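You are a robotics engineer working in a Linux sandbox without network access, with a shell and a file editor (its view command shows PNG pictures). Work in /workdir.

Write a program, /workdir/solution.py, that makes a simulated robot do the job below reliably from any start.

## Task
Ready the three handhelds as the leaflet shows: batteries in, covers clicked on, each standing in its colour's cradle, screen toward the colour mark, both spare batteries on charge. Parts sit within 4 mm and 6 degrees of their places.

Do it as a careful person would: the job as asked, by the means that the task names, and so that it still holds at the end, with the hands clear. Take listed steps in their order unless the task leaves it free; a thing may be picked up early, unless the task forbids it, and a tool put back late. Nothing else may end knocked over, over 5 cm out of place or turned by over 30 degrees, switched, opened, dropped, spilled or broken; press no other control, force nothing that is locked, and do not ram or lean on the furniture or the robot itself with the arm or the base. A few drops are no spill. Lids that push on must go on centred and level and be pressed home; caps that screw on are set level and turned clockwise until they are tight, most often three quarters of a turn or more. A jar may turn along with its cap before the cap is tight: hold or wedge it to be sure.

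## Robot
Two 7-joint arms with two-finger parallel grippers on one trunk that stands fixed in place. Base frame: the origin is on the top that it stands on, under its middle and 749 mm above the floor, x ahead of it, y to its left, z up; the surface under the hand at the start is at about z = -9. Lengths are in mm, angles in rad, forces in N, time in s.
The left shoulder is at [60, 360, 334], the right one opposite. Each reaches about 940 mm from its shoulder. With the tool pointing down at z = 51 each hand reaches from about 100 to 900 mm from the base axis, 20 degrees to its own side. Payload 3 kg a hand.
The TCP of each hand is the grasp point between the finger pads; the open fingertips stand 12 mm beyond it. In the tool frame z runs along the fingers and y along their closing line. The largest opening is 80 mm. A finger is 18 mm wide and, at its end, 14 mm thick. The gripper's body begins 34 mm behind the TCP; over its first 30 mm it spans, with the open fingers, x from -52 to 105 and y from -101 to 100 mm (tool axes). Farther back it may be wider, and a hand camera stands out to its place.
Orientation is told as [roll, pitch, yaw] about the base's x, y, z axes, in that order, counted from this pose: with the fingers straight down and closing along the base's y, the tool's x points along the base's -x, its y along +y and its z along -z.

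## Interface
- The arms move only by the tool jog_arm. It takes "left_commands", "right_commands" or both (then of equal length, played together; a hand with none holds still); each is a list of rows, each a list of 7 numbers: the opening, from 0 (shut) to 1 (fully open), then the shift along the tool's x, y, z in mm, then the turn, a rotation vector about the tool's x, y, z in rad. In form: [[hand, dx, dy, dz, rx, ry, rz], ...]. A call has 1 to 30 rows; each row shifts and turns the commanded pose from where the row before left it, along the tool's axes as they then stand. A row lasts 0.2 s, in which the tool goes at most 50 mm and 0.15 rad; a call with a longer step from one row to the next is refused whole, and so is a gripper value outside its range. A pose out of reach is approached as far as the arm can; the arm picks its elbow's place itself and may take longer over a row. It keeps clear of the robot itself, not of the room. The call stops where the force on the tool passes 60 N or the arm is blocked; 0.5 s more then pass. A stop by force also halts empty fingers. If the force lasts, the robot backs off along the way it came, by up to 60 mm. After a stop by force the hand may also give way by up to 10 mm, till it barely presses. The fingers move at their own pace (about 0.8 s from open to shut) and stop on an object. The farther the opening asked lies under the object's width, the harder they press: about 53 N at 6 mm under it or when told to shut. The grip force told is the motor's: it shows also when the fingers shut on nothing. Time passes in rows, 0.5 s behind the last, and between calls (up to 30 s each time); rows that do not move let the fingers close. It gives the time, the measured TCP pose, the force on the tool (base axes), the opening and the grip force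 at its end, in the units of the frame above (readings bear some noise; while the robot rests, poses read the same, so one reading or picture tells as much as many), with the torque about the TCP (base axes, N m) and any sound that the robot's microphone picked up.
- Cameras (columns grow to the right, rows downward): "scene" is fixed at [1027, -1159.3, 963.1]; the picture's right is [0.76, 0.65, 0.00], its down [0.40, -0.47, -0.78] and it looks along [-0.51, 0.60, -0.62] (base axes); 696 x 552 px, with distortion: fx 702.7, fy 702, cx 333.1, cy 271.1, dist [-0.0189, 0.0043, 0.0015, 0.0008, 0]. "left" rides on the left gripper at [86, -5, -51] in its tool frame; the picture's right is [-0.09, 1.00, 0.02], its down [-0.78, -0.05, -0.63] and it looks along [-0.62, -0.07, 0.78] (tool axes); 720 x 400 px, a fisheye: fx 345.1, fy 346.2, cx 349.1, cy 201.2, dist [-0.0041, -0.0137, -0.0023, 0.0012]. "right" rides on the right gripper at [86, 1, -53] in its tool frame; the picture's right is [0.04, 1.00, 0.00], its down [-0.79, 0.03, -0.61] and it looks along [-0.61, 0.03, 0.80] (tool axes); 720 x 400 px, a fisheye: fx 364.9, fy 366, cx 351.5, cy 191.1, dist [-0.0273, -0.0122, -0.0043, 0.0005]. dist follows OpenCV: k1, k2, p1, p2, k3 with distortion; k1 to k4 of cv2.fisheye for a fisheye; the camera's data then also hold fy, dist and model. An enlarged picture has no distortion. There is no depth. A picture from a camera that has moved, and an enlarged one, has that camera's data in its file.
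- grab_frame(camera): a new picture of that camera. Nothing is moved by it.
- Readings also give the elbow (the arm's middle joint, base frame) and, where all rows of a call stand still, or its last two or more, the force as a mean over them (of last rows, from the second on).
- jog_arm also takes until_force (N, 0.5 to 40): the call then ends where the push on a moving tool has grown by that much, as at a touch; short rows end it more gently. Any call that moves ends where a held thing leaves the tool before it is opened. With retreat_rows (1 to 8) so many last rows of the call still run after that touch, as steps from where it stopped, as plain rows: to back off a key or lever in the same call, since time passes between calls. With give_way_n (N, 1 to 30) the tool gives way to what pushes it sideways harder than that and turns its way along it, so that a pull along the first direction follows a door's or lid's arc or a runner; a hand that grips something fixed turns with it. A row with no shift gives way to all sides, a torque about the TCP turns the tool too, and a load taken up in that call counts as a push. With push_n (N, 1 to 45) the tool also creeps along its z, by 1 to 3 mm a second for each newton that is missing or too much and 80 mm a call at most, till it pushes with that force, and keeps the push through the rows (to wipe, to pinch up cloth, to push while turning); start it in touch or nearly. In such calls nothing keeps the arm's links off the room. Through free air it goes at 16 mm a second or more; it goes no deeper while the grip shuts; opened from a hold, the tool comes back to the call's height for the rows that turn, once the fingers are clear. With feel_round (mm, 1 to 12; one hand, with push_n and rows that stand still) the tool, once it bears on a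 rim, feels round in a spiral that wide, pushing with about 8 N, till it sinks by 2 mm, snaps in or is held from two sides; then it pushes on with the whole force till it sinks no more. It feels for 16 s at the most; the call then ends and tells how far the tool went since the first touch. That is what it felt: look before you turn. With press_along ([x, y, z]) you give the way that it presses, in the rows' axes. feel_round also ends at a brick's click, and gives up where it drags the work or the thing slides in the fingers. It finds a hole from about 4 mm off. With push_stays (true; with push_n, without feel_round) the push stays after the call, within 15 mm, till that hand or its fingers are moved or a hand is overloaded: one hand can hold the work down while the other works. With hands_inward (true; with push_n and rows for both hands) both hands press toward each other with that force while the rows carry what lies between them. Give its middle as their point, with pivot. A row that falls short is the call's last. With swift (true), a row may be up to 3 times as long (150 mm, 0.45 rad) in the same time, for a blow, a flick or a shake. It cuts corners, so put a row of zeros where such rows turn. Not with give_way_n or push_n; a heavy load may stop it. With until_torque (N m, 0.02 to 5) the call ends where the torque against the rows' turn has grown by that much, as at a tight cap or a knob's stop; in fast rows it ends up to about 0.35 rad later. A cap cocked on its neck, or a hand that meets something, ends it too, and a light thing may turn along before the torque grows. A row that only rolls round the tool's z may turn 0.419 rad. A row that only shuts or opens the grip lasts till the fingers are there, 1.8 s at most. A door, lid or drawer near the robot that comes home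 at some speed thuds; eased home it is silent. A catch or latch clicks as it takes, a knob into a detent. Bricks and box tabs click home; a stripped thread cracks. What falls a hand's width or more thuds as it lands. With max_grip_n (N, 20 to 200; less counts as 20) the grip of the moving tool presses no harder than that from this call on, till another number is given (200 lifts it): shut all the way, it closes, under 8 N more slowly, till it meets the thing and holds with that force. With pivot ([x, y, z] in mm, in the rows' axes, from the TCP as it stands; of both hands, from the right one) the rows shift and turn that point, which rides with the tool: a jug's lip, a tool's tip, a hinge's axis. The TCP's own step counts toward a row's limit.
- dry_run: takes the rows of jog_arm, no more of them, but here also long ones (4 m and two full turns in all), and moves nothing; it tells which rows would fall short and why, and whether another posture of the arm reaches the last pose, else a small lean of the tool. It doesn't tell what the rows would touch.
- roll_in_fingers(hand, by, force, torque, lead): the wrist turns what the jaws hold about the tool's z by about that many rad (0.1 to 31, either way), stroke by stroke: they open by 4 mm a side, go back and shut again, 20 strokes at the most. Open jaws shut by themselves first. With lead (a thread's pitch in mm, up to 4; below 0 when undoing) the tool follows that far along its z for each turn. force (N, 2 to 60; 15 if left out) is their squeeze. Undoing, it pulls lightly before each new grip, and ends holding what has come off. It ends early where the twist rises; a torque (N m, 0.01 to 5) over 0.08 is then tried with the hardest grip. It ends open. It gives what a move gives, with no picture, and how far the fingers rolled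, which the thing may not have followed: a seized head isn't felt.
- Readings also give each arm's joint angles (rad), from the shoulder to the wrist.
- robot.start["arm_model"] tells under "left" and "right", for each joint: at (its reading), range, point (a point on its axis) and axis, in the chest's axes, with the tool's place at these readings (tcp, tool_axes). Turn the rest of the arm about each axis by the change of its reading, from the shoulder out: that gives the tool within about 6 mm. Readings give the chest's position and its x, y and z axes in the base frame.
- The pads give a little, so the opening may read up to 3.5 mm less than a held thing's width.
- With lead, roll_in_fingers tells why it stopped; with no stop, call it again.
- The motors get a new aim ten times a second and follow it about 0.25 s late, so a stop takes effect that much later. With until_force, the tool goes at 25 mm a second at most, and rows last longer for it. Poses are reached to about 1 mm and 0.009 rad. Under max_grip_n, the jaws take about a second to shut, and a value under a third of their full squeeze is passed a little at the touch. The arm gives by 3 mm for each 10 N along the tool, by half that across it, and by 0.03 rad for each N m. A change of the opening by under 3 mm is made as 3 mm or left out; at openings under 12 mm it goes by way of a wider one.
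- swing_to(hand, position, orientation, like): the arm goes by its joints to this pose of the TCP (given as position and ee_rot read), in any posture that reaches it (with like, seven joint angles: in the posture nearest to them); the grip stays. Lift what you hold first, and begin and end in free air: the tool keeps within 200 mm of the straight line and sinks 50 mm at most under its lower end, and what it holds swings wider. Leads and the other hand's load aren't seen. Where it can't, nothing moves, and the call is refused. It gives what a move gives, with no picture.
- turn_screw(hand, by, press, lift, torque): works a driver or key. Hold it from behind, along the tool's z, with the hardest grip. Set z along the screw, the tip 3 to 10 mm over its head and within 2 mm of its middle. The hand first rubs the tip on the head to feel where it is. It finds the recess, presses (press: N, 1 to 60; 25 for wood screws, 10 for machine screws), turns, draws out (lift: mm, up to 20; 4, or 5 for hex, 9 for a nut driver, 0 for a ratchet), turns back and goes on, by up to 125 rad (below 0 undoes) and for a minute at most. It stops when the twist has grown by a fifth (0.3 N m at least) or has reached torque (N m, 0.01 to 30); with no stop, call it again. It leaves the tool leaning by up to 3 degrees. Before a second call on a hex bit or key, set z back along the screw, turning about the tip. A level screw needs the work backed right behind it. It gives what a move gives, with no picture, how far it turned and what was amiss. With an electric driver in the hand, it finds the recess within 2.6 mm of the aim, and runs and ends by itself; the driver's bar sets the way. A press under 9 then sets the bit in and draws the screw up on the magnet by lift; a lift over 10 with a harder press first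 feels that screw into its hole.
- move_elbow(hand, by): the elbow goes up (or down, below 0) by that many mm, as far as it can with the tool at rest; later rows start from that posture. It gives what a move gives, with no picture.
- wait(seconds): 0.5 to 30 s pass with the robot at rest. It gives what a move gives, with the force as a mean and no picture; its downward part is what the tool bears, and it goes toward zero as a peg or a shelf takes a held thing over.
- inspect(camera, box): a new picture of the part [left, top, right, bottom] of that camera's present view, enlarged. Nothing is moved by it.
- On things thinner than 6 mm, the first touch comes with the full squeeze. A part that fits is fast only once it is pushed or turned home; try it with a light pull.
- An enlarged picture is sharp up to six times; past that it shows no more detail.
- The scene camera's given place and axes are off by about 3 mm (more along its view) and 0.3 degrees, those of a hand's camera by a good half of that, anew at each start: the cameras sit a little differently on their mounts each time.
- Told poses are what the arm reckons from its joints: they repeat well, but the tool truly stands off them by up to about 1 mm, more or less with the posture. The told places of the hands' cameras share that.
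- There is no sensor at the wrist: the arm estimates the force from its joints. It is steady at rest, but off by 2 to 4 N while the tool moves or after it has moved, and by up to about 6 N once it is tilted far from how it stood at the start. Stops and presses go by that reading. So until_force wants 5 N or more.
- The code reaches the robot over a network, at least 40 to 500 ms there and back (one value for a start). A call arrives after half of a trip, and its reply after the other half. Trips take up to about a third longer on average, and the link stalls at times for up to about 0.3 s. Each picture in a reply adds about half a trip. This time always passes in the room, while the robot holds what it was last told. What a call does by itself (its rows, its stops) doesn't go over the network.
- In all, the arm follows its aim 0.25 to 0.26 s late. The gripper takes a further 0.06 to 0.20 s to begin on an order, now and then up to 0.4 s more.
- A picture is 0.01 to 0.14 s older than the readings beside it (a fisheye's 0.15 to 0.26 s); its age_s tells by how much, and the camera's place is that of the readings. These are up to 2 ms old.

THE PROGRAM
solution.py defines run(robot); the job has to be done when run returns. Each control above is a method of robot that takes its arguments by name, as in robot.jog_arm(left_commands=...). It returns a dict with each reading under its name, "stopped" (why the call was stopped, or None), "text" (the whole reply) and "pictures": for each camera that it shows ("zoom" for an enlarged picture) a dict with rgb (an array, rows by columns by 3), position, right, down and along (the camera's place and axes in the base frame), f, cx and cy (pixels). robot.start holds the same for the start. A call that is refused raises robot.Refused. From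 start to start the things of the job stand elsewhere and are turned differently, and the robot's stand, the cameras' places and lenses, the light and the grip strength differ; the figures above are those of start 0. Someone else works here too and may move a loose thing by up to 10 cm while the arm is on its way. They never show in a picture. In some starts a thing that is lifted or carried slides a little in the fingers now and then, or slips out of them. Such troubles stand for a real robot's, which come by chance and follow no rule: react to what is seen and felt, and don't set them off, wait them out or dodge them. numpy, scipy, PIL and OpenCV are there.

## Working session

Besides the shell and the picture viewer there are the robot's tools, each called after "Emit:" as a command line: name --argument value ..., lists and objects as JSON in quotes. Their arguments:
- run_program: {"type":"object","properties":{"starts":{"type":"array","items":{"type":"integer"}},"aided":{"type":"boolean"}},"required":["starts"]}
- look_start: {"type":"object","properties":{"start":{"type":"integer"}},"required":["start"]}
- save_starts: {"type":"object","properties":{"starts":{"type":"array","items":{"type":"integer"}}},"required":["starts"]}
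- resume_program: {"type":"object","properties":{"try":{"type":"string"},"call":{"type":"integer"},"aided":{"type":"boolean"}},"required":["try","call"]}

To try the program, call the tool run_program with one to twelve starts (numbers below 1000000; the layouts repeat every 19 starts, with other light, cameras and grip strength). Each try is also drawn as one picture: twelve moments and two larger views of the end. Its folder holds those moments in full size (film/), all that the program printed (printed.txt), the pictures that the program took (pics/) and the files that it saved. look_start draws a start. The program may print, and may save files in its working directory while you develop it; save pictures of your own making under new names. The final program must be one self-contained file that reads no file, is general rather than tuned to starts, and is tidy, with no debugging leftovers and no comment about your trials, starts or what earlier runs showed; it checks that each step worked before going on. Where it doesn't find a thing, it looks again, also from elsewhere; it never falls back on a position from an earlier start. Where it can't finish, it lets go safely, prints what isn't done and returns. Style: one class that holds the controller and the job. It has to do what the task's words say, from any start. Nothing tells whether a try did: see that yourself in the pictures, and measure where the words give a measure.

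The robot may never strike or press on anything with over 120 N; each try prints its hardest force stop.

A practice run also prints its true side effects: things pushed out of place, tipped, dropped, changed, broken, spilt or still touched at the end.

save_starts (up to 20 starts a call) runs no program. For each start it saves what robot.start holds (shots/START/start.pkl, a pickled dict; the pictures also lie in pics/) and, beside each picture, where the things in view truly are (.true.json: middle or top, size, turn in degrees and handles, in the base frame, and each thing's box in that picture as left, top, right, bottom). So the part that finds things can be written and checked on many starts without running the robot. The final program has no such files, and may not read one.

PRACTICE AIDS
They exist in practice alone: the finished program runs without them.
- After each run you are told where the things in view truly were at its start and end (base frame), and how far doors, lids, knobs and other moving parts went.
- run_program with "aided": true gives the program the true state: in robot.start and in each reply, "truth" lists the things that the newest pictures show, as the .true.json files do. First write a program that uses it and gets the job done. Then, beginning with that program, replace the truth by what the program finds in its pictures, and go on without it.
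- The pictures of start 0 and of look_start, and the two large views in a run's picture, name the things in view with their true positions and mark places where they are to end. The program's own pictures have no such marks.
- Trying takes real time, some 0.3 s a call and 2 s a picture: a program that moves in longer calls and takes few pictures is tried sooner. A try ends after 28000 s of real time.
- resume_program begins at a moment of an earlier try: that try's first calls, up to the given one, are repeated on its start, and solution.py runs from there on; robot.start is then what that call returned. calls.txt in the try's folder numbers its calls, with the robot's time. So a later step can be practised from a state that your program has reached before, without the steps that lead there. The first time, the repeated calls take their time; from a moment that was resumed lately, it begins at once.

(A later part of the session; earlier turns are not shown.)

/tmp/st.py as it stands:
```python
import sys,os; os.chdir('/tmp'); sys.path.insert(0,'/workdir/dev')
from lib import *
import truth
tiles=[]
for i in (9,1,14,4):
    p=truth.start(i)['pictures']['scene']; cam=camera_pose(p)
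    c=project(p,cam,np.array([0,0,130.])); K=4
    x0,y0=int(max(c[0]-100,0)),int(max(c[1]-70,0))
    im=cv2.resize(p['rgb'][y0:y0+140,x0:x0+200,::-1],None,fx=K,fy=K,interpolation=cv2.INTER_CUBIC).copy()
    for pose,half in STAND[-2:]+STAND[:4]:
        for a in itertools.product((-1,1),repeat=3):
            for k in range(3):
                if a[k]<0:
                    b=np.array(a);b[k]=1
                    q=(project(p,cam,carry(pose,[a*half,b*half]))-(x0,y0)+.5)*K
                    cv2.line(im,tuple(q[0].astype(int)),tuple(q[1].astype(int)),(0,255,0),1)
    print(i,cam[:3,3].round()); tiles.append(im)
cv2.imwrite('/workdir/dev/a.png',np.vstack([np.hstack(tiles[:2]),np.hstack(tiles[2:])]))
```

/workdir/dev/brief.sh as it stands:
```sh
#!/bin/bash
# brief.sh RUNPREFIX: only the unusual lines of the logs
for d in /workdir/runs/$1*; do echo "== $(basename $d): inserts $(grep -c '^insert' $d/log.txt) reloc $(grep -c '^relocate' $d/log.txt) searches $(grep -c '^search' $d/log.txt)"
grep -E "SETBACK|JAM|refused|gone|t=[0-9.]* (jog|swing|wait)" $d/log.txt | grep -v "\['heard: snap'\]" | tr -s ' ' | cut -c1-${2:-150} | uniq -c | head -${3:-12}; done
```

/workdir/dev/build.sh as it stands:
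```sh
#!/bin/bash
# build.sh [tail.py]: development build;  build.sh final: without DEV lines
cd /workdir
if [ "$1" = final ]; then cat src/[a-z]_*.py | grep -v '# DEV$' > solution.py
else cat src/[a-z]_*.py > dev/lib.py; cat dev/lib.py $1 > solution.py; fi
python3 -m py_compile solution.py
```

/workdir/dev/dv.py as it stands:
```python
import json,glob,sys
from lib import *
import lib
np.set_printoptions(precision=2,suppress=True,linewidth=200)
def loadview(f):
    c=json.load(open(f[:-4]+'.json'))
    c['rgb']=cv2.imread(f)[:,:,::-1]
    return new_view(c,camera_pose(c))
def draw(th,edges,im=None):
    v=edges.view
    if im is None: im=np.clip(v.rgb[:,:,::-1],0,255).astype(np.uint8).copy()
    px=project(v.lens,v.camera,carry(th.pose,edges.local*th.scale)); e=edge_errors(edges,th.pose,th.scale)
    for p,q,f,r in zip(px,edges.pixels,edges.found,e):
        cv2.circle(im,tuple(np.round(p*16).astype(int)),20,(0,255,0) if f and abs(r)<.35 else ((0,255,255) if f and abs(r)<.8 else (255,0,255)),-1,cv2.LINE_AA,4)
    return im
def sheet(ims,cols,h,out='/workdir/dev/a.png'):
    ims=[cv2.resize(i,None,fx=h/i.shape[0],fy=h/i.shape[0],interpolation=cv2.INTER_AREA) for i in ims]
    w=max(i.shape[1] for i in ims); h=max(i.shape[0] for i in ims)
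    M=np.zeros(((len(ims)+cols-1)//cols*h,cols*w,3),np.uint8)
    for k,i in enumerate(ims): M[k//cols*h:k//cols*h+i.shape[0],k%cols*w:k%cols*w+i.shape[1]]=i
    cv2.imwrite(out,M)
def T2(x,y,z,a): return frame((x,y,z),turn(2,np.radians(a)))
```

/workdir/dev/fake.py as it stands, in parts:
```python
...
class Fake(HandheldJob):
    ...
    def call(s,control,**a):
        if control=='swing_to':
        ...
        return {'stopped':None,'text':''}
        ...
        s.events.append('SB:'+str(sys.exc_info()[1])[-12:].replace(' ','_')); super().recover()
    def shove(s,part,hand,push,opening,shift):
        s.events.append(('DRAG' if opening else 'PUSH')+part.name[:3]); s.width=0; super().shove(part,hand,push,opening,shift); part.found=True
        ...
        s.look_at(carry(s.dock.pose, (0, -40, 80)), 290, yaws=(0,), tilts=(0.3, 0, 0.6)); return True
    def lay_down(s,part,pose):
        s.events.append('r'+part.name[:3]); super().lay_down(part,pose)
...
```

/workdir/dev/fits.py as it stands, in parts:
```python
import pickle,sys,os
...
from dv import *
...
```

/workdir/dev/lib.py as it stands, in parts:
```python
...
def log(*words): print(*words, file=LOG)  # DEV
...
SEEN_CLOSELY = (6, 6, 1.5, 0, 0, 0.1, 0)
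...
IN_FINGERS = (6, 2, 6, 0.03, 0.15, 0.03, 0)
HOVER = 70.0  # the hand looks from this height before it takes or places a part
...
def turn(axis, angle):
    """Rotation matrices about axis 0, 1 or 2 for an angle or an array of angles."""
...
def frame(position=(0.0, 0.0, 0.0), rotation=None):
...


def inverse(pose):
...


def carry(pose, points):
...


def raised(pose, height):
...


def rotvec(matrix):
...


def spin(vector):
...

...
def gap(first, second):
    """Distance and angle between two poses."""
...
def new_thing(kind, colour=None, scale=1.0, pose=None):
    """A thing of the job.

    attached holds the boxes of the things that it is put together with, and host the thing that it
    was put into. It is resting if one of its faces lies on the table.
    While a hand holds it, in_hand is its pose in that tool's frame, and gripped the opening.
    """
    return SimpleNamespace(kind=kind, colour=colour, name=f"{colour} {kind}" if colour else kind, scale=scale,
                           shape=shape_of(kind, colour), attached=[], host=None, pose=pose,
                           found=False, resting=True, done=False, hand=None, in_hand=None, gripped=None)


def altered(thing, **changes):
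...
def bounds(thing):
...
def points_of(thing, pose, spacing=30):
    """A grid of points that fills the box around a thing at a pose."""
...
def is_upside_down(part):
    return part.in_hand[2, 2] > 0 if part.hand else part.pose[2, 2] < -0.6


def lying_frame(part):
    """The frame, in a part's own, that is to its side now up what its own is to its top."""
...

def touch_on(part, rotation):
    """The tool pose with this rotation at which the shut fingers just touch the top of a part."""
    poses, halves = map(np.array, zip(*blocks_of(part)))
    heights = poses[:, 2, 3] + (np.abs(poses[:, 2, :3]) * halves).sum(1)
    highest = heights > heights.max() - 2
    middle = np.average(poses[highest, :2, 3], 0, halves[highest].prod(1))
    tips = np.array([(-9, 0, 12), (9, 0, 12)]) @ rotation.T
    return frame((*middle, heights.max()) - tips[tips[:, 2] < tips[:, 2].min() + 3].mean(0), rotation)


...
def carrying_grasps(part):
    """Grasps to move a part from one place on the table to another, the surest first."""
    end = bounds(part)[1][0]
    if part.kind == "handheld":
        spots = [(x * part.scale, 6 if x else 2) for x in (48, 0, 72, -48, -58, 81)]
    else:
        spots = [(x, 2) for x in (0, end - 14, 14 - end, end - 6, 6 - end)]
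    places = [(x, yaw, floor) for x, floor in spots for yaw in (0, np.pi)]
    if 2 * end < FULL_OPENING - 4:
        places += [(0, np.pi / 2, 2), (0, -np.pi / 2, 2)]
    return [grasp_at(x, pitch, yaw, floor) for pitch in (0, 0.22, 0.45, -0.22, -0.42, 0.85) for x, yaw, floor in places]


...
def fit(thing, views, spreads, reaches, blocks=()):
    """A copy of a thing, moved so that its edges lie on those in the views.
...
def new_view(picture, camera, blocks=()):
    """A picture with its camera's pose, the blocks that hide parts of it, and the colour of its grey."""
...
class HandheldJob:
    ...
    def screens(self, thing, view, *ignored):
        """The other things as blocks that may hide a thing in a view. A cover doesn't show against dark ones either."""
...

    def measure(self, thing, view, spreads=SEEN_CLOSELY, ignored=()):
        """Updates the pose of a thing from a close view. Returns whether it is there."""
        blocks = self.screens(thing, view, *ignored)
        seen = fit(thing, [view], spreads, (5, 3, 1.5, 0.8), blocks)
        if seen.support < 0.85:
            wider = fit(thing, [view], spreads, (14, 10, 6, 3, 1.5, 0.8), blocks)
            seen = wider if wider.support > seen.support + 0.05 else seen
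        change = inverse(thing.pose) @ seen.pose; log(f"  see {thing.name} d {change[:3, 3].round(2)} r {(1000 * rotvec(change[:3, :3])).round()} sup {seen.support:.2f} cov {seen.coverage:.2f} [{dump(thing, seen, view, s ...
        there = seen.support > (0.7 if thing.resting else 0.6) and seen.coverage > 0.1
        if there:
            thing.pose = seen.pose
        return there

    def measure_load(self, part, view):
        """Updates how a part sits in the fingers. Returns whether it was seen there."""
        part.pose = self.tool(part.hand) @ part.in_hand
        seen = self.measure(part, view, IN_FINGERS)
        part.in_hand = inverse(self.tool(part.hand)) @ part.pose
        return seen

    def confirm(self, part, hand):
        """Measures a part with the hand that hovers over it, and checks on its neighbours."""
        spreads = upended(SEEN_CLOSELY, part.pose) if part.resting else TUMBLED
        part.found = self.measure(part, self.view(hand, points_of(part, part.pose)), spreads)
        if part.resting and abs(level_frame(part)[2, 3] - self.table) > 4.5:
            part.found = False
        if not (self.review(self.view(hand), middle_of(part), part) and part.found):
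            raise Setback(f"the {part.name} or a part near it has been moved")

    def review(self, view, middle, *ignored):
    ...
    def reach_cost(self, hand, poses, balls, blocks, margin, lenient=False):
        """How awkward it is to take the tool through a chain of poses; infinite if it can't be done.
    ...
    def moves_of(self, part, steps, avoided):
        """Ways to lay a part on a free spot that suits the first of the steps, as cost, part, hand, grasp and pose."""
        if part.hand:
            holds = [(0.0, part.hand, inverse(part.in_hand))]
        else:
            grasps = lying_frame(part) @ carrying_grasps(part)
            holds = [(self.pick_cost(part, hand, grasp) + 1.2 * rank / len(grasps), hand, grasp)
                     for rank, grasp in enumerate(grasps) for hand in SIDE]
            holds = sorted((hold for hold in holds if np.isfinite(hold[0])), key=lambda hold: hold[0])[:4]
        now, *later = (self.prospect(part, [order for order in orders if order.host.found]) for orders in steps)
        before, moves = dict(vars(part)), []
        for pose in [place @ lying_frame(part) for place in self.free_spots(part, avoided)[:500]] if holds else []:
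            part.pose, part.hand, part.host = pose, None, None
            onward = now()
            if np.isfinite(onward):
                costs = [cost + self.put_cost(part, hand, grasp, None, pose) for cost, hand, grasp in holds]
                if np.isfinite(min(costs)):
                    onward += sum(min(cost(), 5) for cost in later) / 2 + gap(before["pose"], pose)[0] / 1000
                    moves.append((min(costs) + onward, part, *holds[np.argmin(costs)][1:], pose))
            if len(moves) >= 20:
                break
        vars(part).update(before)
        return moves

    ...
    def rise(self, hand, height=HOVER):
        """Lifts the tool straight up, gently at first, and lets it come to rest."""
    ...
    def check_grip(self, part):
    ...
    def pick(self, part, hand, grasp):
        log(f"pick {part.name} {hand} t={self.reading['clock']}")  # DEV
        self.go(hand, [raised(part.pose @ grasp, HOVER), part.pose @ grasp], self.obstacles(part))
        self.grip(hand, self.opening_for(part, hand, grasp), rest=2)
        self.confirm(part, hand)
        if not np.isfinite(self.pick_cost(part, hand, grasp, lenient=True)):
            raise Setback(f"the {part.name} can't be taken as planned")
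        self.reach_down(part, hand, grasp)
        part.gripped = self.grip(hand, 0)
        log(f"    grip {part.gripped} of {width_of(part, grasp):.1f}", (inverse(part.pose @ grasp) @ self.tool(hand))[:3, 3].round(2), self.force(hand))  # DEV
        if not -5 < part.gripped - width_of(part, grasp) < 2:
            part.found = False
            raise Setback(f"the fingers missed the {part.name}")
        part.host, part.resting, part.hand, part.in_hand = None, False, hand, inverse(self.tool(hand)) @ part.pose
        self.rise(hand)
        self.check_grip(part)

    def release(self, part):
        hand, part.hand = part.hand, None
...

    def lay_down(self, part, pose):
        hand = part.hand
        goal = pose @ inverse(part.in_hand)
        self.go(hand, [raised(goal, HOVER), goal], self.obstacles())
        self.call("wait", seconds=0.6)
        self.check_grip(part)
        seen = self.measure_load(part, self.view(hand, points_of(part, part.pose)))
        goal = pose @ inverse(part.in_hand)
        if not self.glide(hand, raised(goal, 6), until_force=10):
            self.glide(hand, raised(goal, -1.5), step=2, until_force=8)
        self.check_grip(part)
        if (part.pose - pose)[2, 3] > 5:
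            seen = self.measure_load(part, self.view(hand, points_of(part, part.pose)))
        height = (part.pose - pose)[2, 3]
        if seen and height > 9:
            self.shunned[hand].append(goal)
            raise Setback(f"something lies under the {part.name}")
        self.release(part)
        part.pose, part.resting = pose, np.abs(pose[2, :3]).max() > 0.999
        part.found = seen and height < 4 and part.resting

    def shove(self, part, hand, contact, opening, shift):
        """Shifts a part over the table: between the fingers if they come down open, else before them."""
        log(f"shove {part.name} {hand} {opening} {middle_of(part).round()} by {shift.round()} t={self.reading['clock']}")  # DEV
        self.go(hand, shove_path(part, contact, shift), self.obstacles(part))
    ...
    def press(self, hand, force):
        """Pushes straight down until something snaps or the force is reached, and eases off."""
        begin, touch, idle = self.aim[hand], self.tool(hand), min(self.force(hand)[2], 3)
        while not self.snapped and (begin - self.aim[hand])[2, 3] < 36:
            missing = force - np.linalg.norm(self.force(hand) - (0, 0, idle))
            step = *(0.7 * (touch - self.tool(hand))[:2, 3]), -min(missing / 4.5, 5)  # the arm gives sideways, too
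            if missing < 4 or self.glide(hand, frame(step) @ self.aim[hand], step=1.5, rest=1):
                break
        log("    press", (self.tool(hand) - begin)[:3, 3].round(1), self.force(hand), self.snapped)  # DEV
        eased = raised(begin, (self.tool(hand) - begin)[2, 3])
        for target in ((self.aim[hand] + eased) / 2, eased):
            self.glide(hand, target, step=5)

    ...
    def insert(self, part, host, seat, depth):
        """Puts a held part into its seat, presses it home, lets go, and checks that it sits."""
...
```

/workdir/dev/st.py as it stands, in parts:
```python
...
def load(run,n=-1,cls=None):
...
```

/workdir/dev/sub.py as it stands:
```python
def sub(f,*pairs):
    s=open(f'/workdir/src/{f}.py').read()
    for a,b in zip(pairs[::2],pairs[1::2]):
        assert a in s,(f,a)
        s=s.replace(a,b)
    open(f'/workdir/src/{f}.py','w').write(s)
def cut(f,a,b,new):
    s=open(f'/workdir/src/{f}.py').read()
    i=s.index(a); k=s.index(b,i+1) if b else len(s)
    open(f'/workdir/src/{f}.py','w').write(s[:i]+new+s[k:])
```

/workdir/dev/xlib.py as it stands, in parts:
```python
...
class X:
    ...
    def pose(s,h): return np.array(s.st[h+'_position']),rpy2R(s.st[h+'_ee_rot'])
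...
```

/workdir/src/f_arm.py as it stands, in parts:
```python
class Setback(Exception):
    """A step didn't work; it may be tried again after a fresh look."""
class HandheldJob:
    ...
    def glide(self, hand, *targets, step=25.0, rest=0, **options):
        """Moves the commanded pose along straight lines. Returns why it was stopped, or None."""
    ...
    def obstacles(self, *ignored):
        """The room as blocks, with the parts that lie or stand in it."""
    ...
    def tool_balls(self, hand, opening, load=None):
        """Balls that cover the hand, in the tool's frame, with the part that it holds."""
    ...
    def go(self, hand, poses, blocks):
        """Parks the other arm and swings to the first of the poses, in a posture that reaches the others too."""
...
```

```bash
cd /workdir && cat runs/029*/printed.txt; sed -i 's/JAM|refused|/JAM|/' dev/brief.sh; dev/brief.sh 029 130 14; grep -h final runs/029*/log.txt | awk '{printf "%s/%s ", $(NF-5), $(NF-3)} NR%5==0 {print ""}'
```

```text
== 029_start59: inserts 11 reloc 4 searches 7
      1 SETBACK the fingers don't get down beside the battery
      1  gone battery sup 0.00 cov 1.00
      1 SETBACK the right arm finds no clear way
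== 029_start63: inserts 12 reloc 5 searches 11
      1  t=669.2 swing_to ['heard: thud', 'stopped (right hand): the held thing left the tool; the commanded pose is now the measured one'
      1 SETBACK the right arm was stopped on its way
== 029_start65: inserts 11 reloc 3 searches 5
== 029_start66: inserts 11 reloc 5 searches 6
== 029_start67: inserts 12 reloc 5 searches 8
      1 SETBACK the fingers missed the cover
      1 SETBACK the red handheld doesn't lie as expected
== 029_start70: inserts 11 reloc 6 searches 6
      1 SETBACK the fingers missed the cover
== 029_start71: inserts 11 reloc 5 searches 6
== 029_start72: inserts 11 reloc 4 searches 6
      1 SETBACK the fingers missed the battery
== 029_start74: inserts 11 reloc 5 searches 8
      1  t=199.1 jog_arm ['stopped in row 5 (left hand): the force on the tool passed its limit at 66 N (the readings are from after the s
== 029_start75: inserts 11 reloc 7 searches 34
      1 SETBACK the red handheld or a part near it has been moved
== 029_start76: inserts 13 reloc 6 searches 9
      1 SETBACK the battery can't go in as it is held
      1  t=691.4 swing_to ['heard: thud', 'stopped (right hand): the held thing left the tool; the commanded pose is now the measured one'
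      1 SETBACK the right arm was stopped on its way
      1  t=771.9 jog_arm ['stopped in row 6 (right hand): the held thing left the tool; the commanded pose is now the measured one']
      1 SETBACK the battery isn't in the fingers
== 029_start77: inserts 16 reloc 11 searches 14
      1  t=66.9 jog_arm ['stopped in row 6 (left hand): the held thing left the tool; the commanded pose is now the measured one']
      1 SETBACK the battery isn't in the fingers
      1 SETBACK the red handheld has shifted in the fingers
      1  t=859.1 swing_to ['stopped (right hand): the force on the tool passed its limit at 77 N (the readings are from after the stop); t
      1 SETBACK the right arm was stopped on its way
      3 SETBACK the blue handheld has shifted in the fingers
      1 JAM
2.0/0.96 0.9/0.83 1.2/0.91 0.7/0.95 0.9/0.89 
0.7/0.96 0.1/0.95 0.5/0.91 0.6/0.81 1.1/0.71 
1.1/0.96 1.3/0.97 0.8/0.96 0.8/0.78 1.5/0.71 
1.1/0.94 0.3/0.95 1.3/0.96 0.5/0.85 0.7/0.69 
1.9/0.96 1.0/0.97 0.9/0.94 0.8/0.78 0.8/0.76 
2.2/0.97 3.6/0.95 2.3/0.97 2.2/0.99 1.8/0.81 
1.9/0.92 2.1/0.92 2.6/0.94 2.0/0.70 1.8/0.95 
0.8/0.96 2.7/0.95 0.1/0.97 1.4/0.81 1.4/0.85 
0.3/0.90 0.8/0.92 2.3/0.95 0.7/0.86 0.3/0.80 
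0.5/0.96 1.3/0.97 1.6/0.96 2.2/0.61 2.0/0.82 
2.3/0.83 2.2/0.96 2.0/0.95 2.5/0.99 1.6/0.80 
0.6/0.91 2.4/0.96 0.5/0.93 1.2/0.89 1.0/0.82 
```

```bash
cd /workdir && ls runs/029_start59/film runs/029_start59/pics | head -20; ls runs/029_start59/pics | tail -3; cat dev/mont.py
```

```text
runs/029_start59/film:
00_0s.png
01_42s.png
02_64s.png
03_104s.png
04_147s.png
05_209s.png
06_262s.png
07_364s.png
08_529s.png
09_694s.png
10_788s.png
11_899s.png

runs/029_start59/pics:
000_left.json
000_left.png
000_right.json
000_right.png
000_scene.json
489_zoom.png
490_zoom.json
490_zoom.png
import sys,cv2,numpy as np
# usage: mont.py out cols height files...
out,cols,h=sys.argv[1],int(sys.argv[2]),int(sys.argv[3])
ims=[]
for f in sys.argv[4:]:
    im=cv2.imread(f); s=h/im.shape[0]
    im=cv2.resize(im,None,fx=s,fy=s,interpolation=cv2.INTER_AREA if s<1 else cv2.INTER_CUBIC)
    cv2.putText(im,f.split('/')[-1][:-4],(4,14),0,.45,(0,255,255),1)
    ims.append(im)
w=max(i.shape[1] for i in ims); h=max(i.shape[0] for i in ims)
rows=(len(ims)+cols-1)//cols
M=np.zeros((rows*h,cols*w,3),np.uint8)
for k,i in enumerate(ims): M[k//cols*h:k//cols*h+i.shape[0],k%cols*w:k%cols*w+i.shape[1]]=i
cv2.imwrite(out,M)
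```

```bash
cd /workdir; awk '/insert red handheld/{f=1} f' runs/029_start77/log.txt | grep -v -E "spot|choose|lower|refused" | tr -s ' ' | cut -c1-170 | head -70
```

```text
insert red handheld t=686.7
 nod 0.55 45
 see red handheld d [-6.13 0.47 -4.56] r [-1. 49. -1.] sup 0.34 cov 0.74 [50]
relocate red handheld right [452. 8.] -> [270. -36.] cost 0.81
 see red handheld d [-3.15 0.19 -1.24] r [-0. 5. 1.] sup 0.33 cov 0.74 [51]
SETBACK the red handheld has shifted in the fingers
search scene [270. -24. -7.]
 examine red handheld [269. -29. 8.] up [0. 0. 1.] resting True sup 1.00 cov 1.00 [52]
pick red handheld right t=725.6
 see red handheld d [-0.01 0.14 -0.8 ] r [ 0. 0. -0.] sup 1.00 cov 1.00 [53]
 grip 59.8 of 59.6 [ 0.39 0.34 -0.11] [1.3 0.7 0.8]
insert red handheld t=743.8
 nod 0.55 45
 see red handheld d [-0.02 0.07 -1.54] r [ -2. -14. 3.] sup 1.00 cov 0.75 [54]
 see dock d [0.04 0.66 0.02] r [ 0. 0. -0.] sup 0.92 cov 0.02 [55]
 in [-0.51 0.15 -0.45] [1.5 1.8 3.5]
 press [0.7 0.9 1.3] [ 0.6 2.2 11. ] False
 home [-0.66 0.06 -0.36] tilt 5 sup 0.99 cov 0.74 [56]
relocate blue handheld left [ 259. -277.] -> [ 273. -126.] cost 2.45
pick blue handheld left t=770.5
 see blue handheld d [-1.15 0.28 -0.06] r [0. 0. 0.] sup 1.00 cov 0.34 [57]
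 grip 59.8 of 59.6 [ 0.07 -0.5 -0.65] [0. 1.5 1.4]
 see blue handheld d [-0.64 0.43 -0.19] r [ 1. 1. -4.] sup 1.00 cov 0.17 [58]
pick blue handheld right t=812.0
 see blue handheld d [ 2.15 0.31 -1.01] r [ 0. 0. -7.] sup 1.00 cov 1.00 [59]
 grip 60.1 of 59.6 [ 0.16 0.09 -0.75] [ 1.3 1.8 -0.9]
insert blue handheld t=837.9
 nod 0.55 45
 see blue handheld d [ 3.8 -0.16 1.51] r [-1. 25. 2.] sup 0.15 cov 0.75 [60]
relocate blue handheld right [ 461. -186.] -> [226. -83.] cost 0.68
 t=859.1 swing_to ['stopped (right hand): the force on the tool passed its limit at 77 N (the readings are from after the stop); the commanded pose is now the measured on
SETBACK the right arm was stopped on its way
insert blue handheld t=859.1
 nod 0.55 45
 see blue handheld d [-0. -0.02 -0.03] r [ 0. 6. -1.] sup 0.02 cov 0.74 [61]
relocate blue handheld right [ 460. -185.] -> [182. -85.] cost 0.65
 see blue handheld d [-3.79 0. -0.77] r [ 0. -28. -2.] sup 0.14 cov 0.73 [62]
 see blue handheld d [-0.02 -0. -0. ] r [-0. -0. 1.] sup 0.12 cov 0.75 [63]
SETBACK the blue handheld has shifted in the fingers
search scene [188. -74. -7.]
search hand [188. -74. -7.]
 examine blue handheld [258. 54. 8.] up [0. 0. 1.] resting True sup 1.00 cov 1.00 [64]
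pick blue handheld right t=897.0
 see blue handheld d [ 0.42 -0.46 -0.79] r [ 0. 0. -0.] sup 1.00 cov 1.00 [65]
 grip 59.8 of 59.6 [ 0.25 0.15 -0.27] [1.7 1.5 0.5]
insert blue handheld t=915.2
 nod 0.55 45
 see blue handheld d [ 1.21 -1.47 1.6 ] r [ 4. -62. -3.] sup 0.29 cov 0.80 [66]
relocate blue handheld right [ 460. -185.] -> [ 228. -128.] cost 0.60
 see blue handheld d [-3.04 -0. -1.52] r [ 0. 13. -1.] sup 0.32 cov 0.73 [67]
SETBACK the blue handheld has shifted in the fingers
search scene [ 228. -116. -7.]
 examine blue handheld [ 228. -120. 8.] up [0. 0. 1.] resting True sup 1.00 cov 1.00 [68]
pick blue handheld right t=953.2
 see blue handheld d [-0.47 0.23 -0.85] r [0. 0. 0.] sup 1.00 cov 1.00 [69]
 grip 59.8 of 59.6 [-0.04 0.05 -0.1 ] [ 1.5 2.6 -0.2]
insert blue handheld t=971.8
 nod 0.55 45
 see blue handheld d [ 0.85 -1.42 0.91] r [ 1. -48. -3.] sup 0.30 cov 0.77 [70]
relocate blue handheld right [ 460. -185.] -> [ 228. -128.] cost 0.60
 see blue handheld d [-3.56 0.09 -1.54] r [ 0. 15. -4.] sup 0.31 cov 0.73 [71]
SETBACK the blue handheld has shifted in the fingers
search scene [ 228. -116. -7.]
 examine blue handheld [ 228. -121. 8.] up [0. 0. 1.] resting True sup 1.00 cov 1.00 [72]
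pick blue handheld right t=1009.8
 see blue handheld d [-0.45 0.17 -0.82] r [ 0. 0. -0.] sup 1.00 cov 1.00 [73]
 grip 59.8 of 59.6 [0.16 0.11 0.06] [1.2 2.6 1.8]
insert blue handheld t=1028.8
 nod 0.55 45
 see blue handheld d [ -0.06 0.65 -16.51] r [ 9. -183. 1.] sup 0.70 cov 0.93 [74]
```

View /workdir/runs/029_start59/film.png

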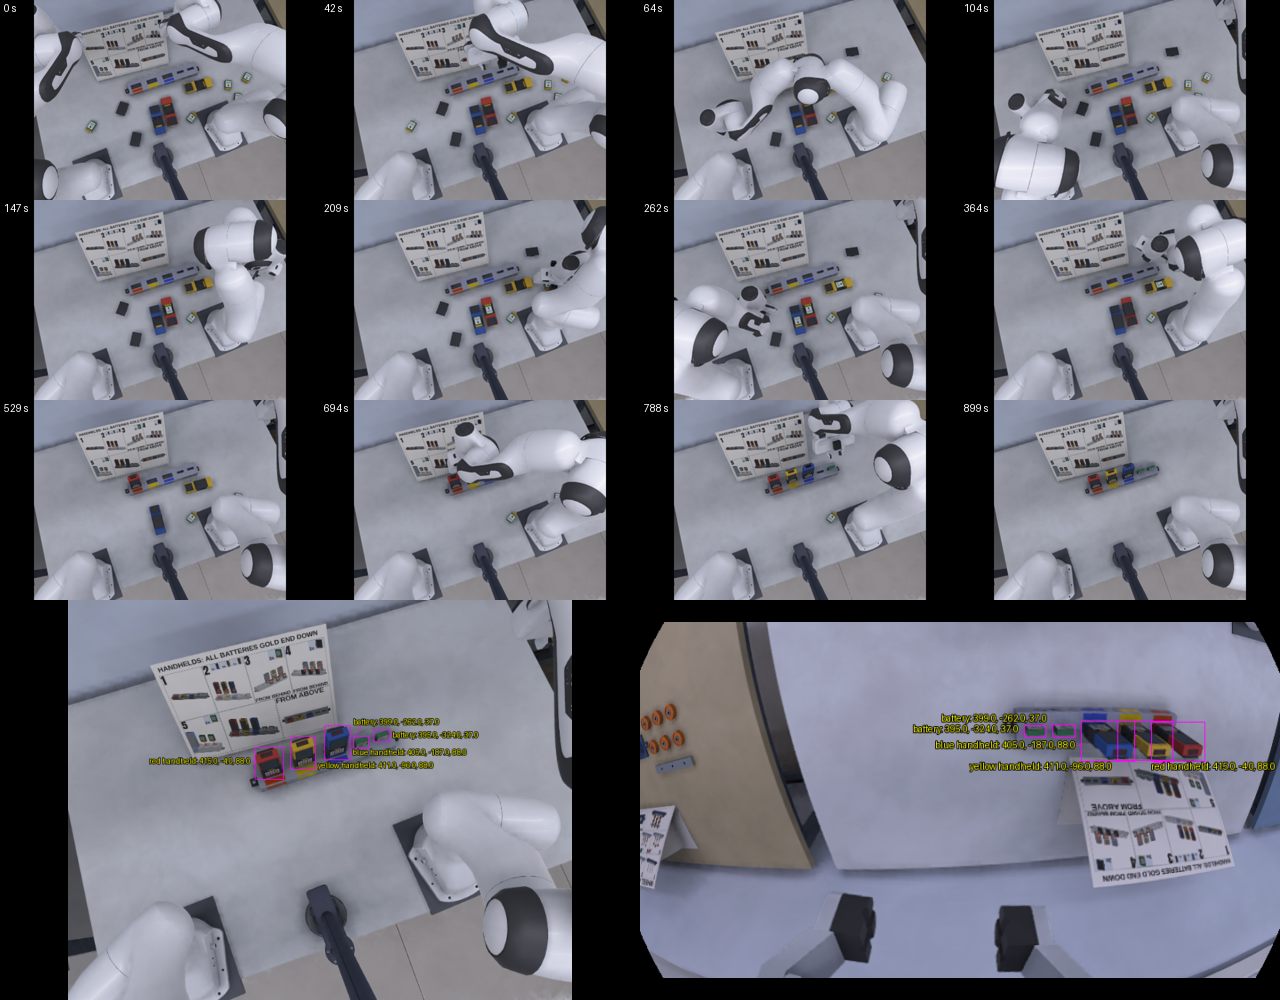

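```bash
cd /workdir && python3 dev/fits.py 3 330 029_start77 50 54 60 61 66 74; awk '/insert blue handheld t=1028/{f=1} f' runs/029_start77/log.txt | grep -v -E "spot|choose|lower|refused" | tr -s ' ' | cut -c1-170 | head -14; echo; grep -h -A1 "nod " runs/02[159]*/log.txt | grep handheld | sed 's/.* r \[//; s/\].*sup//' | awk '{printf "%s(%s) ", $2, $4}'
```

```text
insert blue handheld t=1028.8
 nod 0.55 45
 see blue handheld d [ -0.06 0.65 -16.51] r [ 9. -183. 1.] sup 0.70 cov 0.93 [74]
 see dock d [ 0.05 -0.43 -0.95] r [ 0. 0. -0.] sup 1.00 cov 0.17 [75]
 in [-0.39 0.05 30.01] [ 2.3 2. -1.9]
 see blue handheld d [ 0.85 0.29 -2.09] r [ 0. -38. -6.] sup 0.84 cov 0.86 [76]
JAM
 nod 0.55 45
 see blue handheld d [-0.26 -0.05 -0.09] r [-5. 2. -0.] sup 0.98 cov 0.87 [77]
 see dock d [0.26 0.13 0.1 ] r [ 0. 0. -0.] sup 0.98 cov 0.17 [78]
 in [-0.15 -0.06 0.51] [2. 1.4 4.3]
 press [0.9 0.4 2.5] [ 2. 1.3 12.1] False
 home [0.17 0.34 0.14] tilt 9 sup 0.92 cov 0.79 [79]
pick battery left t=1068.8

-4.(0.99) -2.(1.00) -14.(1.00) -7.(1.00) -1.(0.99) 1.(1.00) -2.(0.99) 1.(0.99) 1.(1.00) 1.(0.99) -1.(0.99) 3.(1.00) -2.(1.00) 1.(1.00) -1.(1.00) 1.(0.98) -3.(0.99) -4.(1.00) -4.(0.96) 0.(1.00) 1.(1.00) -3.(0.95) -1.(0.99) -4.(1.00) -2.(0.98) 0.(0.99) -2.(0.99) -5.(1.00) -11.(1.00) -4.(0.98) 1.(0.96) -0.(0.99) -0.(1.00) 3.(0.98) 2.(0.99) 4.(1.00) 1.(0.90) 1.(1.00) -1.(1.00) 1.(0.97) -1.(1.00) 3.(1.00) -3.(0.98) -1.(1.00) 1.(1.00) -4.(1.00) 0.(1.00) -1.(0.99) -3.(0.99) -1.(0.99) 1.(1.00) -5.(0.99) -3.(1.00) -1.(1.00) -3.(0.99) -3.(1.00) 1.(1.00) -3.(1.00) -2.(1.00) -3.(1.00) -3.(0.98) -1.(0.94) -6.(1.00) -5.(1.00) -16.(1.00) -27.(0.66) -4.(1.00) -0.(0.98) -4.(1.00) -3.(1.00) -2.(1.00) 1.(1.00) -3.(0.95) -3.(1.00) -3.(1.00) 2.(0.98) -3.(0.98) 2.(0.92) -2.(0.98) -1.(0.98) -2.(0.99) -3.(0.99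) -0.(0.98) -2.(0.98) 3.(1.00) 1.(1.00) 1.(1.00) -6.(0.97) -95.(1.00) -6.(1.00) -1.(1.00) 3.(1.00) 3.(1.00) -1.(1.00) 1.(1.00) 2.(1.00) -3.(0.99) -0.(0.98) -1.(1.00) -14.(0.99) 49.(0.34) -14.(1.00) 25.(0.15) 6.(0.02) -62.(0.29) -48.(0.30) -183.(0.70) 2.(0.98) 
```

View /workdir/dev/a.png

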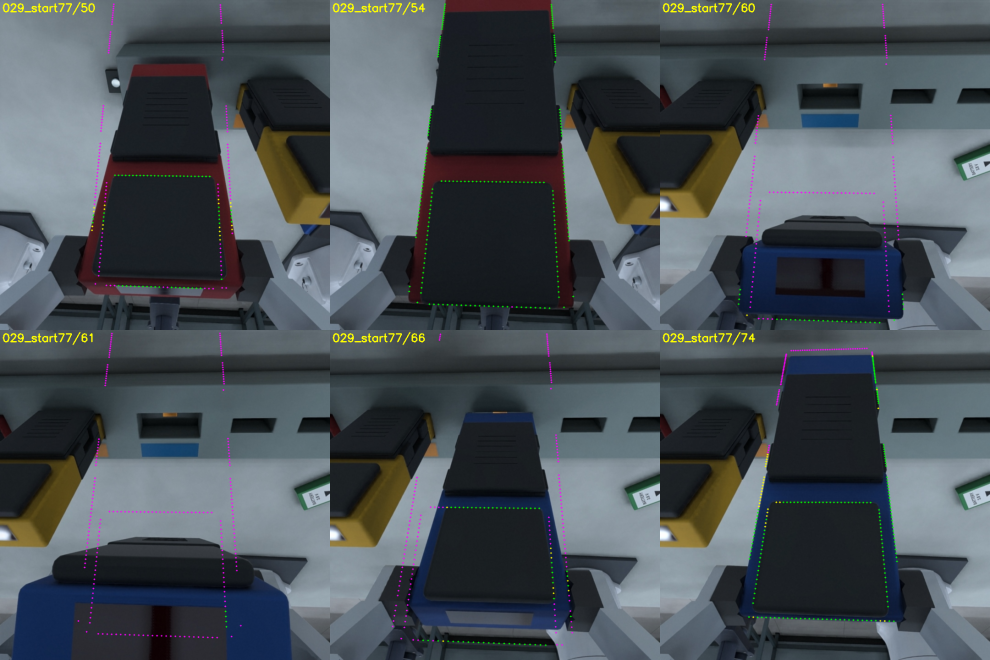

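```bash
cd /workdir && grep -B6 -A4 "t=199.1" runs/029_start74/log.txt | tr -s ' ' | cut -c1-260; grep -n -E " (19[0-9]|200)\.[0-9]" runs/029_start74/calls.txt | cut -c1-200 | head -12; grep -h "  press" runs/02[159]*/log.txt | sed 's/.*\] \[//; s/\]//' | awk '$3>25 {printf "%d%s ", $3, substr($4,1,1)}' | cut -c1-900
```

```text
 grip 35.7 of 36.3 [-0.46 0.07 -0.38] [-1. 0.4 0.9]
insert battery t=182.2
 see battery d [ 0.09 -0.42 0.19] r [ 2. -2. 1.] sup 0.93 cov 0.62 [12]
 see red handheld d [-1.42 -0.89 0.05] r [0. 0. 5.] sup 0.96 cov 0.70 [13]
 lower [-0.07 0.72 0.35] [ 2. 2. -3.]
 in [ 0.76 -0.71 1.32] [-0.6 1.1 7.8]
 t=199.1 jog_arm ['stopped in row 5 (left hand): the force on the tool passed its limit at 66 N (the readings are from after the stop); the commanded pose is now the measured one']
 press [ 0.5 -0.8 0. ] [-0.3 1.7 0.8] False
 see red handheld d [-0.2 -0.26 -0.29] r [0. 0. 1.] sup 0.96 cov 0.92 [14]
 home [ 0.45 -0.84 0.34] tilt 11 sup 0.91 cov 1.00 [15]
choose cost 1.82 ("the yellow handheld's cover", 'left', array([ 458., -286., -1.]))
117:117 190.2 s jog_arm
118:118 191.2 s jog_arm
119:119 193.5 s jog_arm
120:120 195.3 s jog_arm
121:121 197.1 s jog_arm
122:122 199.1 s jog_arm
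123:123 200.0 s jog_arm
44F 43F 46F 32T 40T 40T 46F 49F 46F 49F 50F 49F 31T 39T 25T 48F 48F 50F 51F 50F 50F 28T 38T 34T 48F 48F 48F 47F 44F 45F 47F 48F 46F 38T 35T 38T 47F 48F 50F 54F 46F 51F 45F 46F 48F 41T 38T 35T 48F 45F 50F 49F 27T 50F 47F 47F 48T 43T 30T 46F 49F 46F 34T 56F 50F 51F 33T 42T 31T 47F 43F 48F 30T 34T 46F 50F 49F 40T 27T 29T 46F 45F 48F 54F 50F 48F 50F 51F 49F 48F 48F 48F 39T 32T 43F 47F 48F 32T 49F 48F 49F 47F 43F 45F 47F 48F 48F 43F 41F 45F 36T 39T 38T 49F 49F 50F 33T 50F 42F 50F 49F 50F 48F 25T 29T 45F 54F 47F 51F 49F 50F 45F 44F 49F 26T 50F 50F 46F 47F 48F 47F 49F 47F 49F 50F 50F 48F 25T 25T 
```

```bash
cd /workdir && python3 - <<'E'
exec(open('dev/sub.py').read())
cut('g_look','    def measure_load','    def confirm','''    def measure_load(self, part, view):
        """Updates how a part sits in the fingers, where it may have swivelled. Returns whether it was seen there."""
        tool = self.tool(part.hand)
        part.pose = tool @ part.in_hand
        seen = self.measure(part, view, IN_FINGERS, least=0.82)
        if not seen:
            guesses = [tool @ frame(rotation=turn(1, angle)) @ part.in_hand for angle in np.linspace(-1.2, 1.2, 17)]
            fits = [fit(altered(part, pose=guess), [view], IN_FINGERS, (8, 5, 3, 1.5, 0.8), self.screens(part, view))
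                    for guess in guesses]
            best = max(fits, key=lambda seen: seen.support * (seen.coverage > 0.1) - 0.2 * gap(seen.pose, part.pose)[1])
            seen = self.measure(best, view, IN_FINGERS)
            part.pose = best.pose if seen else part.pose
        part.in_hand = inverse(tool) @ part.pose
        return seen

''')
sub('g_look','spreads=SEEN_CLOSELY, ignored=()):','spreads=SEEN_CLOSELY, ignored=(), least=0.6):',
 '0.7 if thing.resting else 0.6) and','0.7 if thing.resting else least) and')
sub('i_handle','''        self.rise(hand)
        self.check_grip(part)

    def release''','''        self.lift(part)

    def rear_up(self, part):
        """Turns a handheld that is held by its top end up about its foot; lifted level, it might droop in the fingers."""
        hand, aim = part.hand, self.aim[part.hand]
        foot = frame(carry(part.pose @ lying_frame(part), bounds(part)[0] * (1, 0, 0)))
        balls = self.tool_balls(hand, part.gripped)
        for angle in (0.85, 0.6):
            path = [raised(foot, 3 * share) @ frame(rotation=spin(-share * angle * aim[:3, 1])) @ inverse(foot) @ aim
                    for share in (0.1, 0.3, 0.55, 0.8, 1)]
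            if np.isfinite(self.reach_cost(hand, path[1:] + [raised(path[-1], HOVER)], balls, self.obstacles(part), 5)):
                log(f"    rear {angle}")  # DEV
                self.glide(hand, *path, step=10)
                return

    def lift(self, part):
        """Takes a part that has just been gripped clear of the table."""
        long = part.kind == "handheld"
        if long and (inverse(part.in_hand)[0, 2:] * (-1, 1) > (0.6, 55)).all():
            self.rear_up(part)
        for _ in range(3):
            self.check_grip(part)
            self.rise(part.hand)
            self.check_grip(part)
            if long:
                self.measure_load(part, self.view(part.hand))
            if points_of(part, part.pose)[:, 2].min() > self.table + 30:
                return

    def release''',
 '-min(missing / 4.5, 5)  #','-min(missing / 4.5, 5 if missing > 30 else 3)  #')
E
dev/build.sh; cat > /tmp/t.py <<'E'
import sys; sys.path.insert(0,'/workdir/dev')
from st import *
import time
j=load('029_start77',-8)
for n in (50,51,54,60,61,62,66,67,70,74,76):
    thing,seen,view,spreads,blocks=pickle.load(open(f'/workdir/runs/029_start77/fit{n:03d}.pkl','rb'))
    view.lens['rgb']=cv2.imdecode(view.lens['rgb'],1); v=new_view(view.lens,view.camera,view.blocks)
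    tool=thing.pose@inverse(thing.in_hand); j.tool=lambda h:tool; j.screens=lambda *a:blocks
    b=thing.in_hand.copy(); t0=time.time(); r=j.measure_load(thing,v); d=thing.in_hand@inverse(b)
    print(n,r,rotvec(d[:3,:3]).round(2),d[:3,3].round(1),open('/tmp/log.txt').read().splitlines()[-1].split('sup')[1],round(time.time()-t0,1))
E
python3 /tmp/t.py
```

```text
50 True [-0.  -0.4 -0. ] [1.8 0.5 5.3]  0.93 cov 0.87 [2] 1.7
51 True [-0.  -0.4 -0. ] [1.8 0.8 4.9]  0.96 cov 0.87 [4] 1.6
54 True [ 0.   -0.01  0.  ] [-0.2  0.3  0.5]  1.00 cov 0.75 [5] 0.1
60 True [-0.01 -1.4  -0.  ] [-0.4  0.   6.3]  0.90 cov 0.83 [7] 1.7
61 False [-0.  0.  0.] [-0.  0.  0.]  0.07 cov 0.74 [9] 1.8
62 False [ 0.  0. -0.] [-0. -0.  0.]  0.45 cov 0.48 [11] 1.7
66 True [ 0.   -0.51  0.  ] [1.5 0.5 6.3]  0.88 cov 0.88 [13] 1.7
67 True [-0.   -0.49  0.  ] [1.6 0.5 6.3]  0.90 cov 0.88 [15] 1.6
70 True [ 0.   -0.54 -0.  ] [1.3 0.4 5.9]  0.87 cov 0.88 [17] 1.6
74 True [-0.01 -0.21  0.  ] [2.  0.4 4.4]  0.97 cov 0.87 [19] 1.6
76 True [-0.01 -0.04  0.  ] [ 1.  -0.3 -0.6]  0.83 cov 0.86 [20] 0.2
```

```bash
cd /workdir && python3 - <<'E'
exec(open('dev/sub.py').read())
sub('g_look','''    def measure_load(self, part, view):''','''    def measure_load(self, part, view=None):''',
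'''        seen = self.measure(part, view, IN_FINGERS, least=0.82)
''','''        view = view or self.view(part.hand, points_of(part, part.pose))
        seen = self.measure(part, view, IN_FINGERS, least=0.82)
''','np.linspace(-1.2, 1.2, 17)','np.arange(-10, 9) * 0.15')
sub('i_handle','self.measure_load(part, self.view(hand, points_of(part, part.pose)))','self.measure_load(part)',
'self.measure_load(part, self.view(part.hand))','self.measure_load(part)',
'''        long = part.kind == "handheld"
        if long and (inverse(part.in_hand)[0, 2:] * (-1, 1) > (0.6, 55)).all():
''','''        if part.grasp[0, 3] > 55 and part.grasp[0, 2] < -0.6:
''','            if long:\n','            if part.kind == "handheld":\n',
'''        part.host, part.resting, part.hand, part.in_hand = None, False, hand, inverse(self.tool(hand)) @ part.pose
''','''        part.grasp = inverse(part.pose) @ self.tool(hand)
        part.host, part.resting, part.hand, part.in_hand = None, False, hand, inverse(part.grasp)
''')
cut('i_handle','    def lay_down','    def shove(','''    def lay_down(self, part, pose):
        """Sets a held part down on the table at a pose, and lets go."""
        hand = part.hand
        goal = pose @ landing_grasp(part, pose)
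        sag = self.table - points_of(part, goal @ part.in_hand)[:, 2].min()
        self.go(hand, [raised(goal, HOVER + sag), goal], self.obstacles())
        self.call("wait", seconds=0.6)
        self.check_grip(part)
        seen = self.measure_load(part)
        goal = pose @ landing_grasp(part, pose)
        if not self.glide(hand, raised(goal, 6), until_force=10):
            self.glide(hand, raised(goal, -1.5), step=2, until_force=8)
        self.check_grip(part)
        if abs(part.pose - pose)[2, 3] > 5:
            seen = self.measure_load(part)
        height = (part.pose - pose)[2, 3]
        if seen and height > 9:
            self.shunned[hand].append(goal)
            raise Setback(f"something lies under the {part.name}")
        self.release(part)
        part.pose, part.resting = pose, np.abs(pose[2, :3]).max() > 0.999
        part.found = seen and abs(height) < 4 and part.resting

''')
sub('h_plan','holds = [(0.0, part.hand, inverse(part.in_hand))]','holds = [(0.0, part.hand, landing_grasp(part, frame()))]')
sub('e_things','''    While a hand holds it, in_hand is its pose in that tool's frame, and gripped the opening.
''','''    While a hand holds it, in_hand is its pose in that tool's frame; grasp (the tool's pose in its own
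    frame) and gripped (the opening) tell how it was taken.
''','in_hand=None, gripped=None','in_hand=None, grasp=None, gripped=None',
'''def touch_on(''','''def landing_grasp(part, pose):
    """Where the tool will be on a held part that is set down at a pose. One that droops swivels back as it is laid flat."""
    grasp = inverse(part.in_hand)
    return part.grasp if abs(pose[2, 2]) > 0.9 and gap(grasp, part.grasp)[1] > 0.15 and part.kind == "handheld" else grasp


def touch_on(''','part.in_hand[2, 2] > 0 if part.hand','part.grasp[2, 2] > 0 if part.hand')
E
dev/build.sh; cat dev/fake.py | head -70; cat dev/fk.sh
```

```text
"""Offline planner test: fake.py first last [move]"""
import sys,os,time,pickle; os.makedirs('/tmp/fk%d'%os.getpid(),exist_ok=True); os.chdir('/tmp/fk%d'%os.getpid()); sys.path.insert(0,'/workdir/dev')
os.environ['OMP_NUM_THREADS']=os.environ['OPENBLAS_NUM_THREADS']='1'
import lib; from lib import *
import truth
DOCKS=pickle.load(open('/workdir/dev/docks.pkl','rb'))
class Fake(HandheldJob):
    def setup(s,i,seed):
        s.i=i; s.rng=np.random.default_rng(seed+100*i); s.seed=seed; s.events=[]; s.costs=[]
    def put(s,hand,q,pose):
        s.reading[hand+'_joint angles']=list(q); s.reading[hand+'_position']=pose[:3,3].copy()
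        s.reading[hand+'_ee_rot']=Rotation.from_matrix(pose[:3,:3]@DOWN).as_euler('xyz')
    def call(s,control,**a):
        if control=='swing_to':
            q=np.array(a['like']); s.put(a['hand'],q,frame(*link_frames(a['hand'],q)[-1][::-1]))
        return {'stopped':None,'text':''}
    def glide(s,hand,*targets,**o):
        for t in targets:
            J=solve_arm(hand,t,s.limits[hand])
            if not len(J): s.shunned[hand].append(t); raise Setback('falls short')
            s.put(hand,J[np.linalg.norm(J-s.joints(hand),axis=1).argmin()],t); s.aim[hand]=t
    def grip(s,hand,opening,**o):
        s.opening[hand]=opening; s.reading[hand+'_opening']=opening or s.width; return s.reading[hand+'_opening']
    def pick(s,part,hand,grasp):
        s.width=width_of(part,grasp); s.costs.append(s.pick_cost(part,hand,grasp)); super().pick(part,hand,grasp)
    def view(s,*a): return None
    def measure(s,*a): return True
    def review(s,*a): return True
    def is_home(s,*a): return True
    def press(s,*a): pass
    def calibrate(s,*a): pass
    def recover(s):
        s.events.append('SB:'+str(sys.exc_info()[1])[-12:].replace(' ','_')); super().recover()
    def shove(s,part,hand,push,opening,shift):
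        s.events.append(('DRAG' if opening else 'PUSH')+part.name[:3]); s.width=0; super().shove(part,hand,push,opening,shift); part.found=True
    def search(s,*a): pass
    def check_dock(s):
        s.look_at(carry(s.dock.pose, (0, -40, 80)), 290, yaws=(0,), tilts=(0.3, 0, 0.6)); return True
    def lay_down(s,part,pose):
        s.events.append('r'+part.name[:3]); super().lay_down(part,pose)
    def find_dock(s):
        th=truth.things(s.i); s.table=np.median([t['foot_top_z'][0] for t in th])
        s.dock.pose=DOCKS[s.i].copy(); s.dock.found=True
        s.dock.scale=max(t['size'][1] for t in th if 'handheld' in t['name'])/155.3
    def measure_dock(s):
        for y in (-165,45): s.look_at(carry(s.dock.pose,(0,y,DOCK_TOP)),210,tuple(SIDE),(0,),(0.3,))
        low, high = bounds(s.dock); s.walls.append(block(s.dock.pose, (-12, low[1] - 20, 0), (12, high[1] + 20, 8)))
    def measure_leaflet(s):
        s.look_at(carry(s.dock.pose, (200, -50, 130)), 470, yaws=(0,), tilts=(0.0, -0.2, 0.2))
        t=[t for k in (s.i,s.i%19,s.i%19+19) for t in truth.things(k) if t['name']=='leaflet'][0]
        yaw=np.radians(t['yaw']+90); R=turn(2,yaw)
        n=R@(-0.866,0,0.5); al=unit(np.cross((0,0,1),n)); sheet=frame(np.array(t['centre'])+R@(-25,0,0),np.c_[al,np.cross(n,al),n])
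        w=max(t['size'][:2])/2+20; s.leaflet=[block(sheet,(-w,-500,-200),(w,185,3))]
    def find_missing(s):
        if s.parts[0].pose is not None:
            for p in s.parts: p.found=True
            return
        for k in (s.i,s.i%19,s.i%19+19):
            for t in truth.things(k):
                name=t['name'].replace('battery cover','cover')
                p=next((p for p in s.parts if p.name==name and not p.found),None)
                if p and all(np.linalg.norm(middle_of(o)[:2]-t['centre'][:2])>25 for o in s.parts if o.found):
                    R=turn(2,np.radians(t['yaw']+90)+(np.pi*s.rng.integers(2) if s.seed else 0)); mid=np.mean(bounds(p),0)*(1,1,0)
                    p.pose=frame(np.r_[t['centre'][:2],s.table]-R@mid,R); p.found=True
        s.parts=[p for p in s.parts if p.found]
        for p in s.rng.choice(len(s.parts),3 if s.seed else 0,replace=False):
            p=s.parts[p]
            for _ in range(30):
                q=altered(p,pose=frame(turn(2,s.rng.random()*6.3)@(s.rng.uniform(40,100),0,0))@p.pose@frame(rotation=turn(2,s.rng.normal(0,.3))))
                if s.room_around(p,q.pose)>8: p.pose=q.pose; break
#!/bin/bash
# fk.sh SEED layouts...
cd /workdir; s=$1; shift
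echo "$@" | tr ' ' '\n' | xargs -P2 -n1 timeout 500 python3 dev/fake.py $s 2>&1 | grep -vE "^(Stopped|Traceback| )" | cut -c1-300
```

```bash
cd /workdir && sed -i 's/def measure(s,\*a): return True/def measure(s,*a,**k): return True/' dev/fake.py && rm -rf /tmp/fk[0-9]* && time dev/fk.sh 0 0 1 2 3 4 5 6 7 8 9 10 11; cat /tmp/fk*/log.txt | grep -E "rear" | sort | uniq -c; cat /tmp/fk*/log.txt | grep -c "insert.*handheld"
```

```text
0 27s left 0 maxpick 3.1 rblu rcov rred []
1 85s left 0 maxpick 2.8 rbat rcov DRAGcov ryel rred rblu []
2 87s left 0 maxpick 3.3 rred rblu ryel SB:no_clear_way rbat []
3 42s left 0 maxpick 4.1 rred rblu rbat rbat []
5 42s left 0 maxpick 1.5 rred rblu rbat rbat []
4 69s left 0 maxpick 2.8 rcov rblu ryel rred rbat []
6 53s left 0 maxpick 2.9 rcov rcov rblu ryel rbat []
7 56s left 0 maxpick 1.3 rred ryel rblu rcov []
9 40s left 0 maxpick 3.2 rcov rcov rblu rred []
8 59s left 0 maxpick 1.7 rblu ryel rred []
11 36s left 0 maxpick 3.4 ryel rcov rbat SB:at_the_parts DRAGbat []
10 45s left 0 maxpick 3.3 rblu ryel rbat rbat []
      5     rear 0.6
     28     rear 0.85
36
real	5m26.115s
user	10m33.430s
sys	0m7.044s
```

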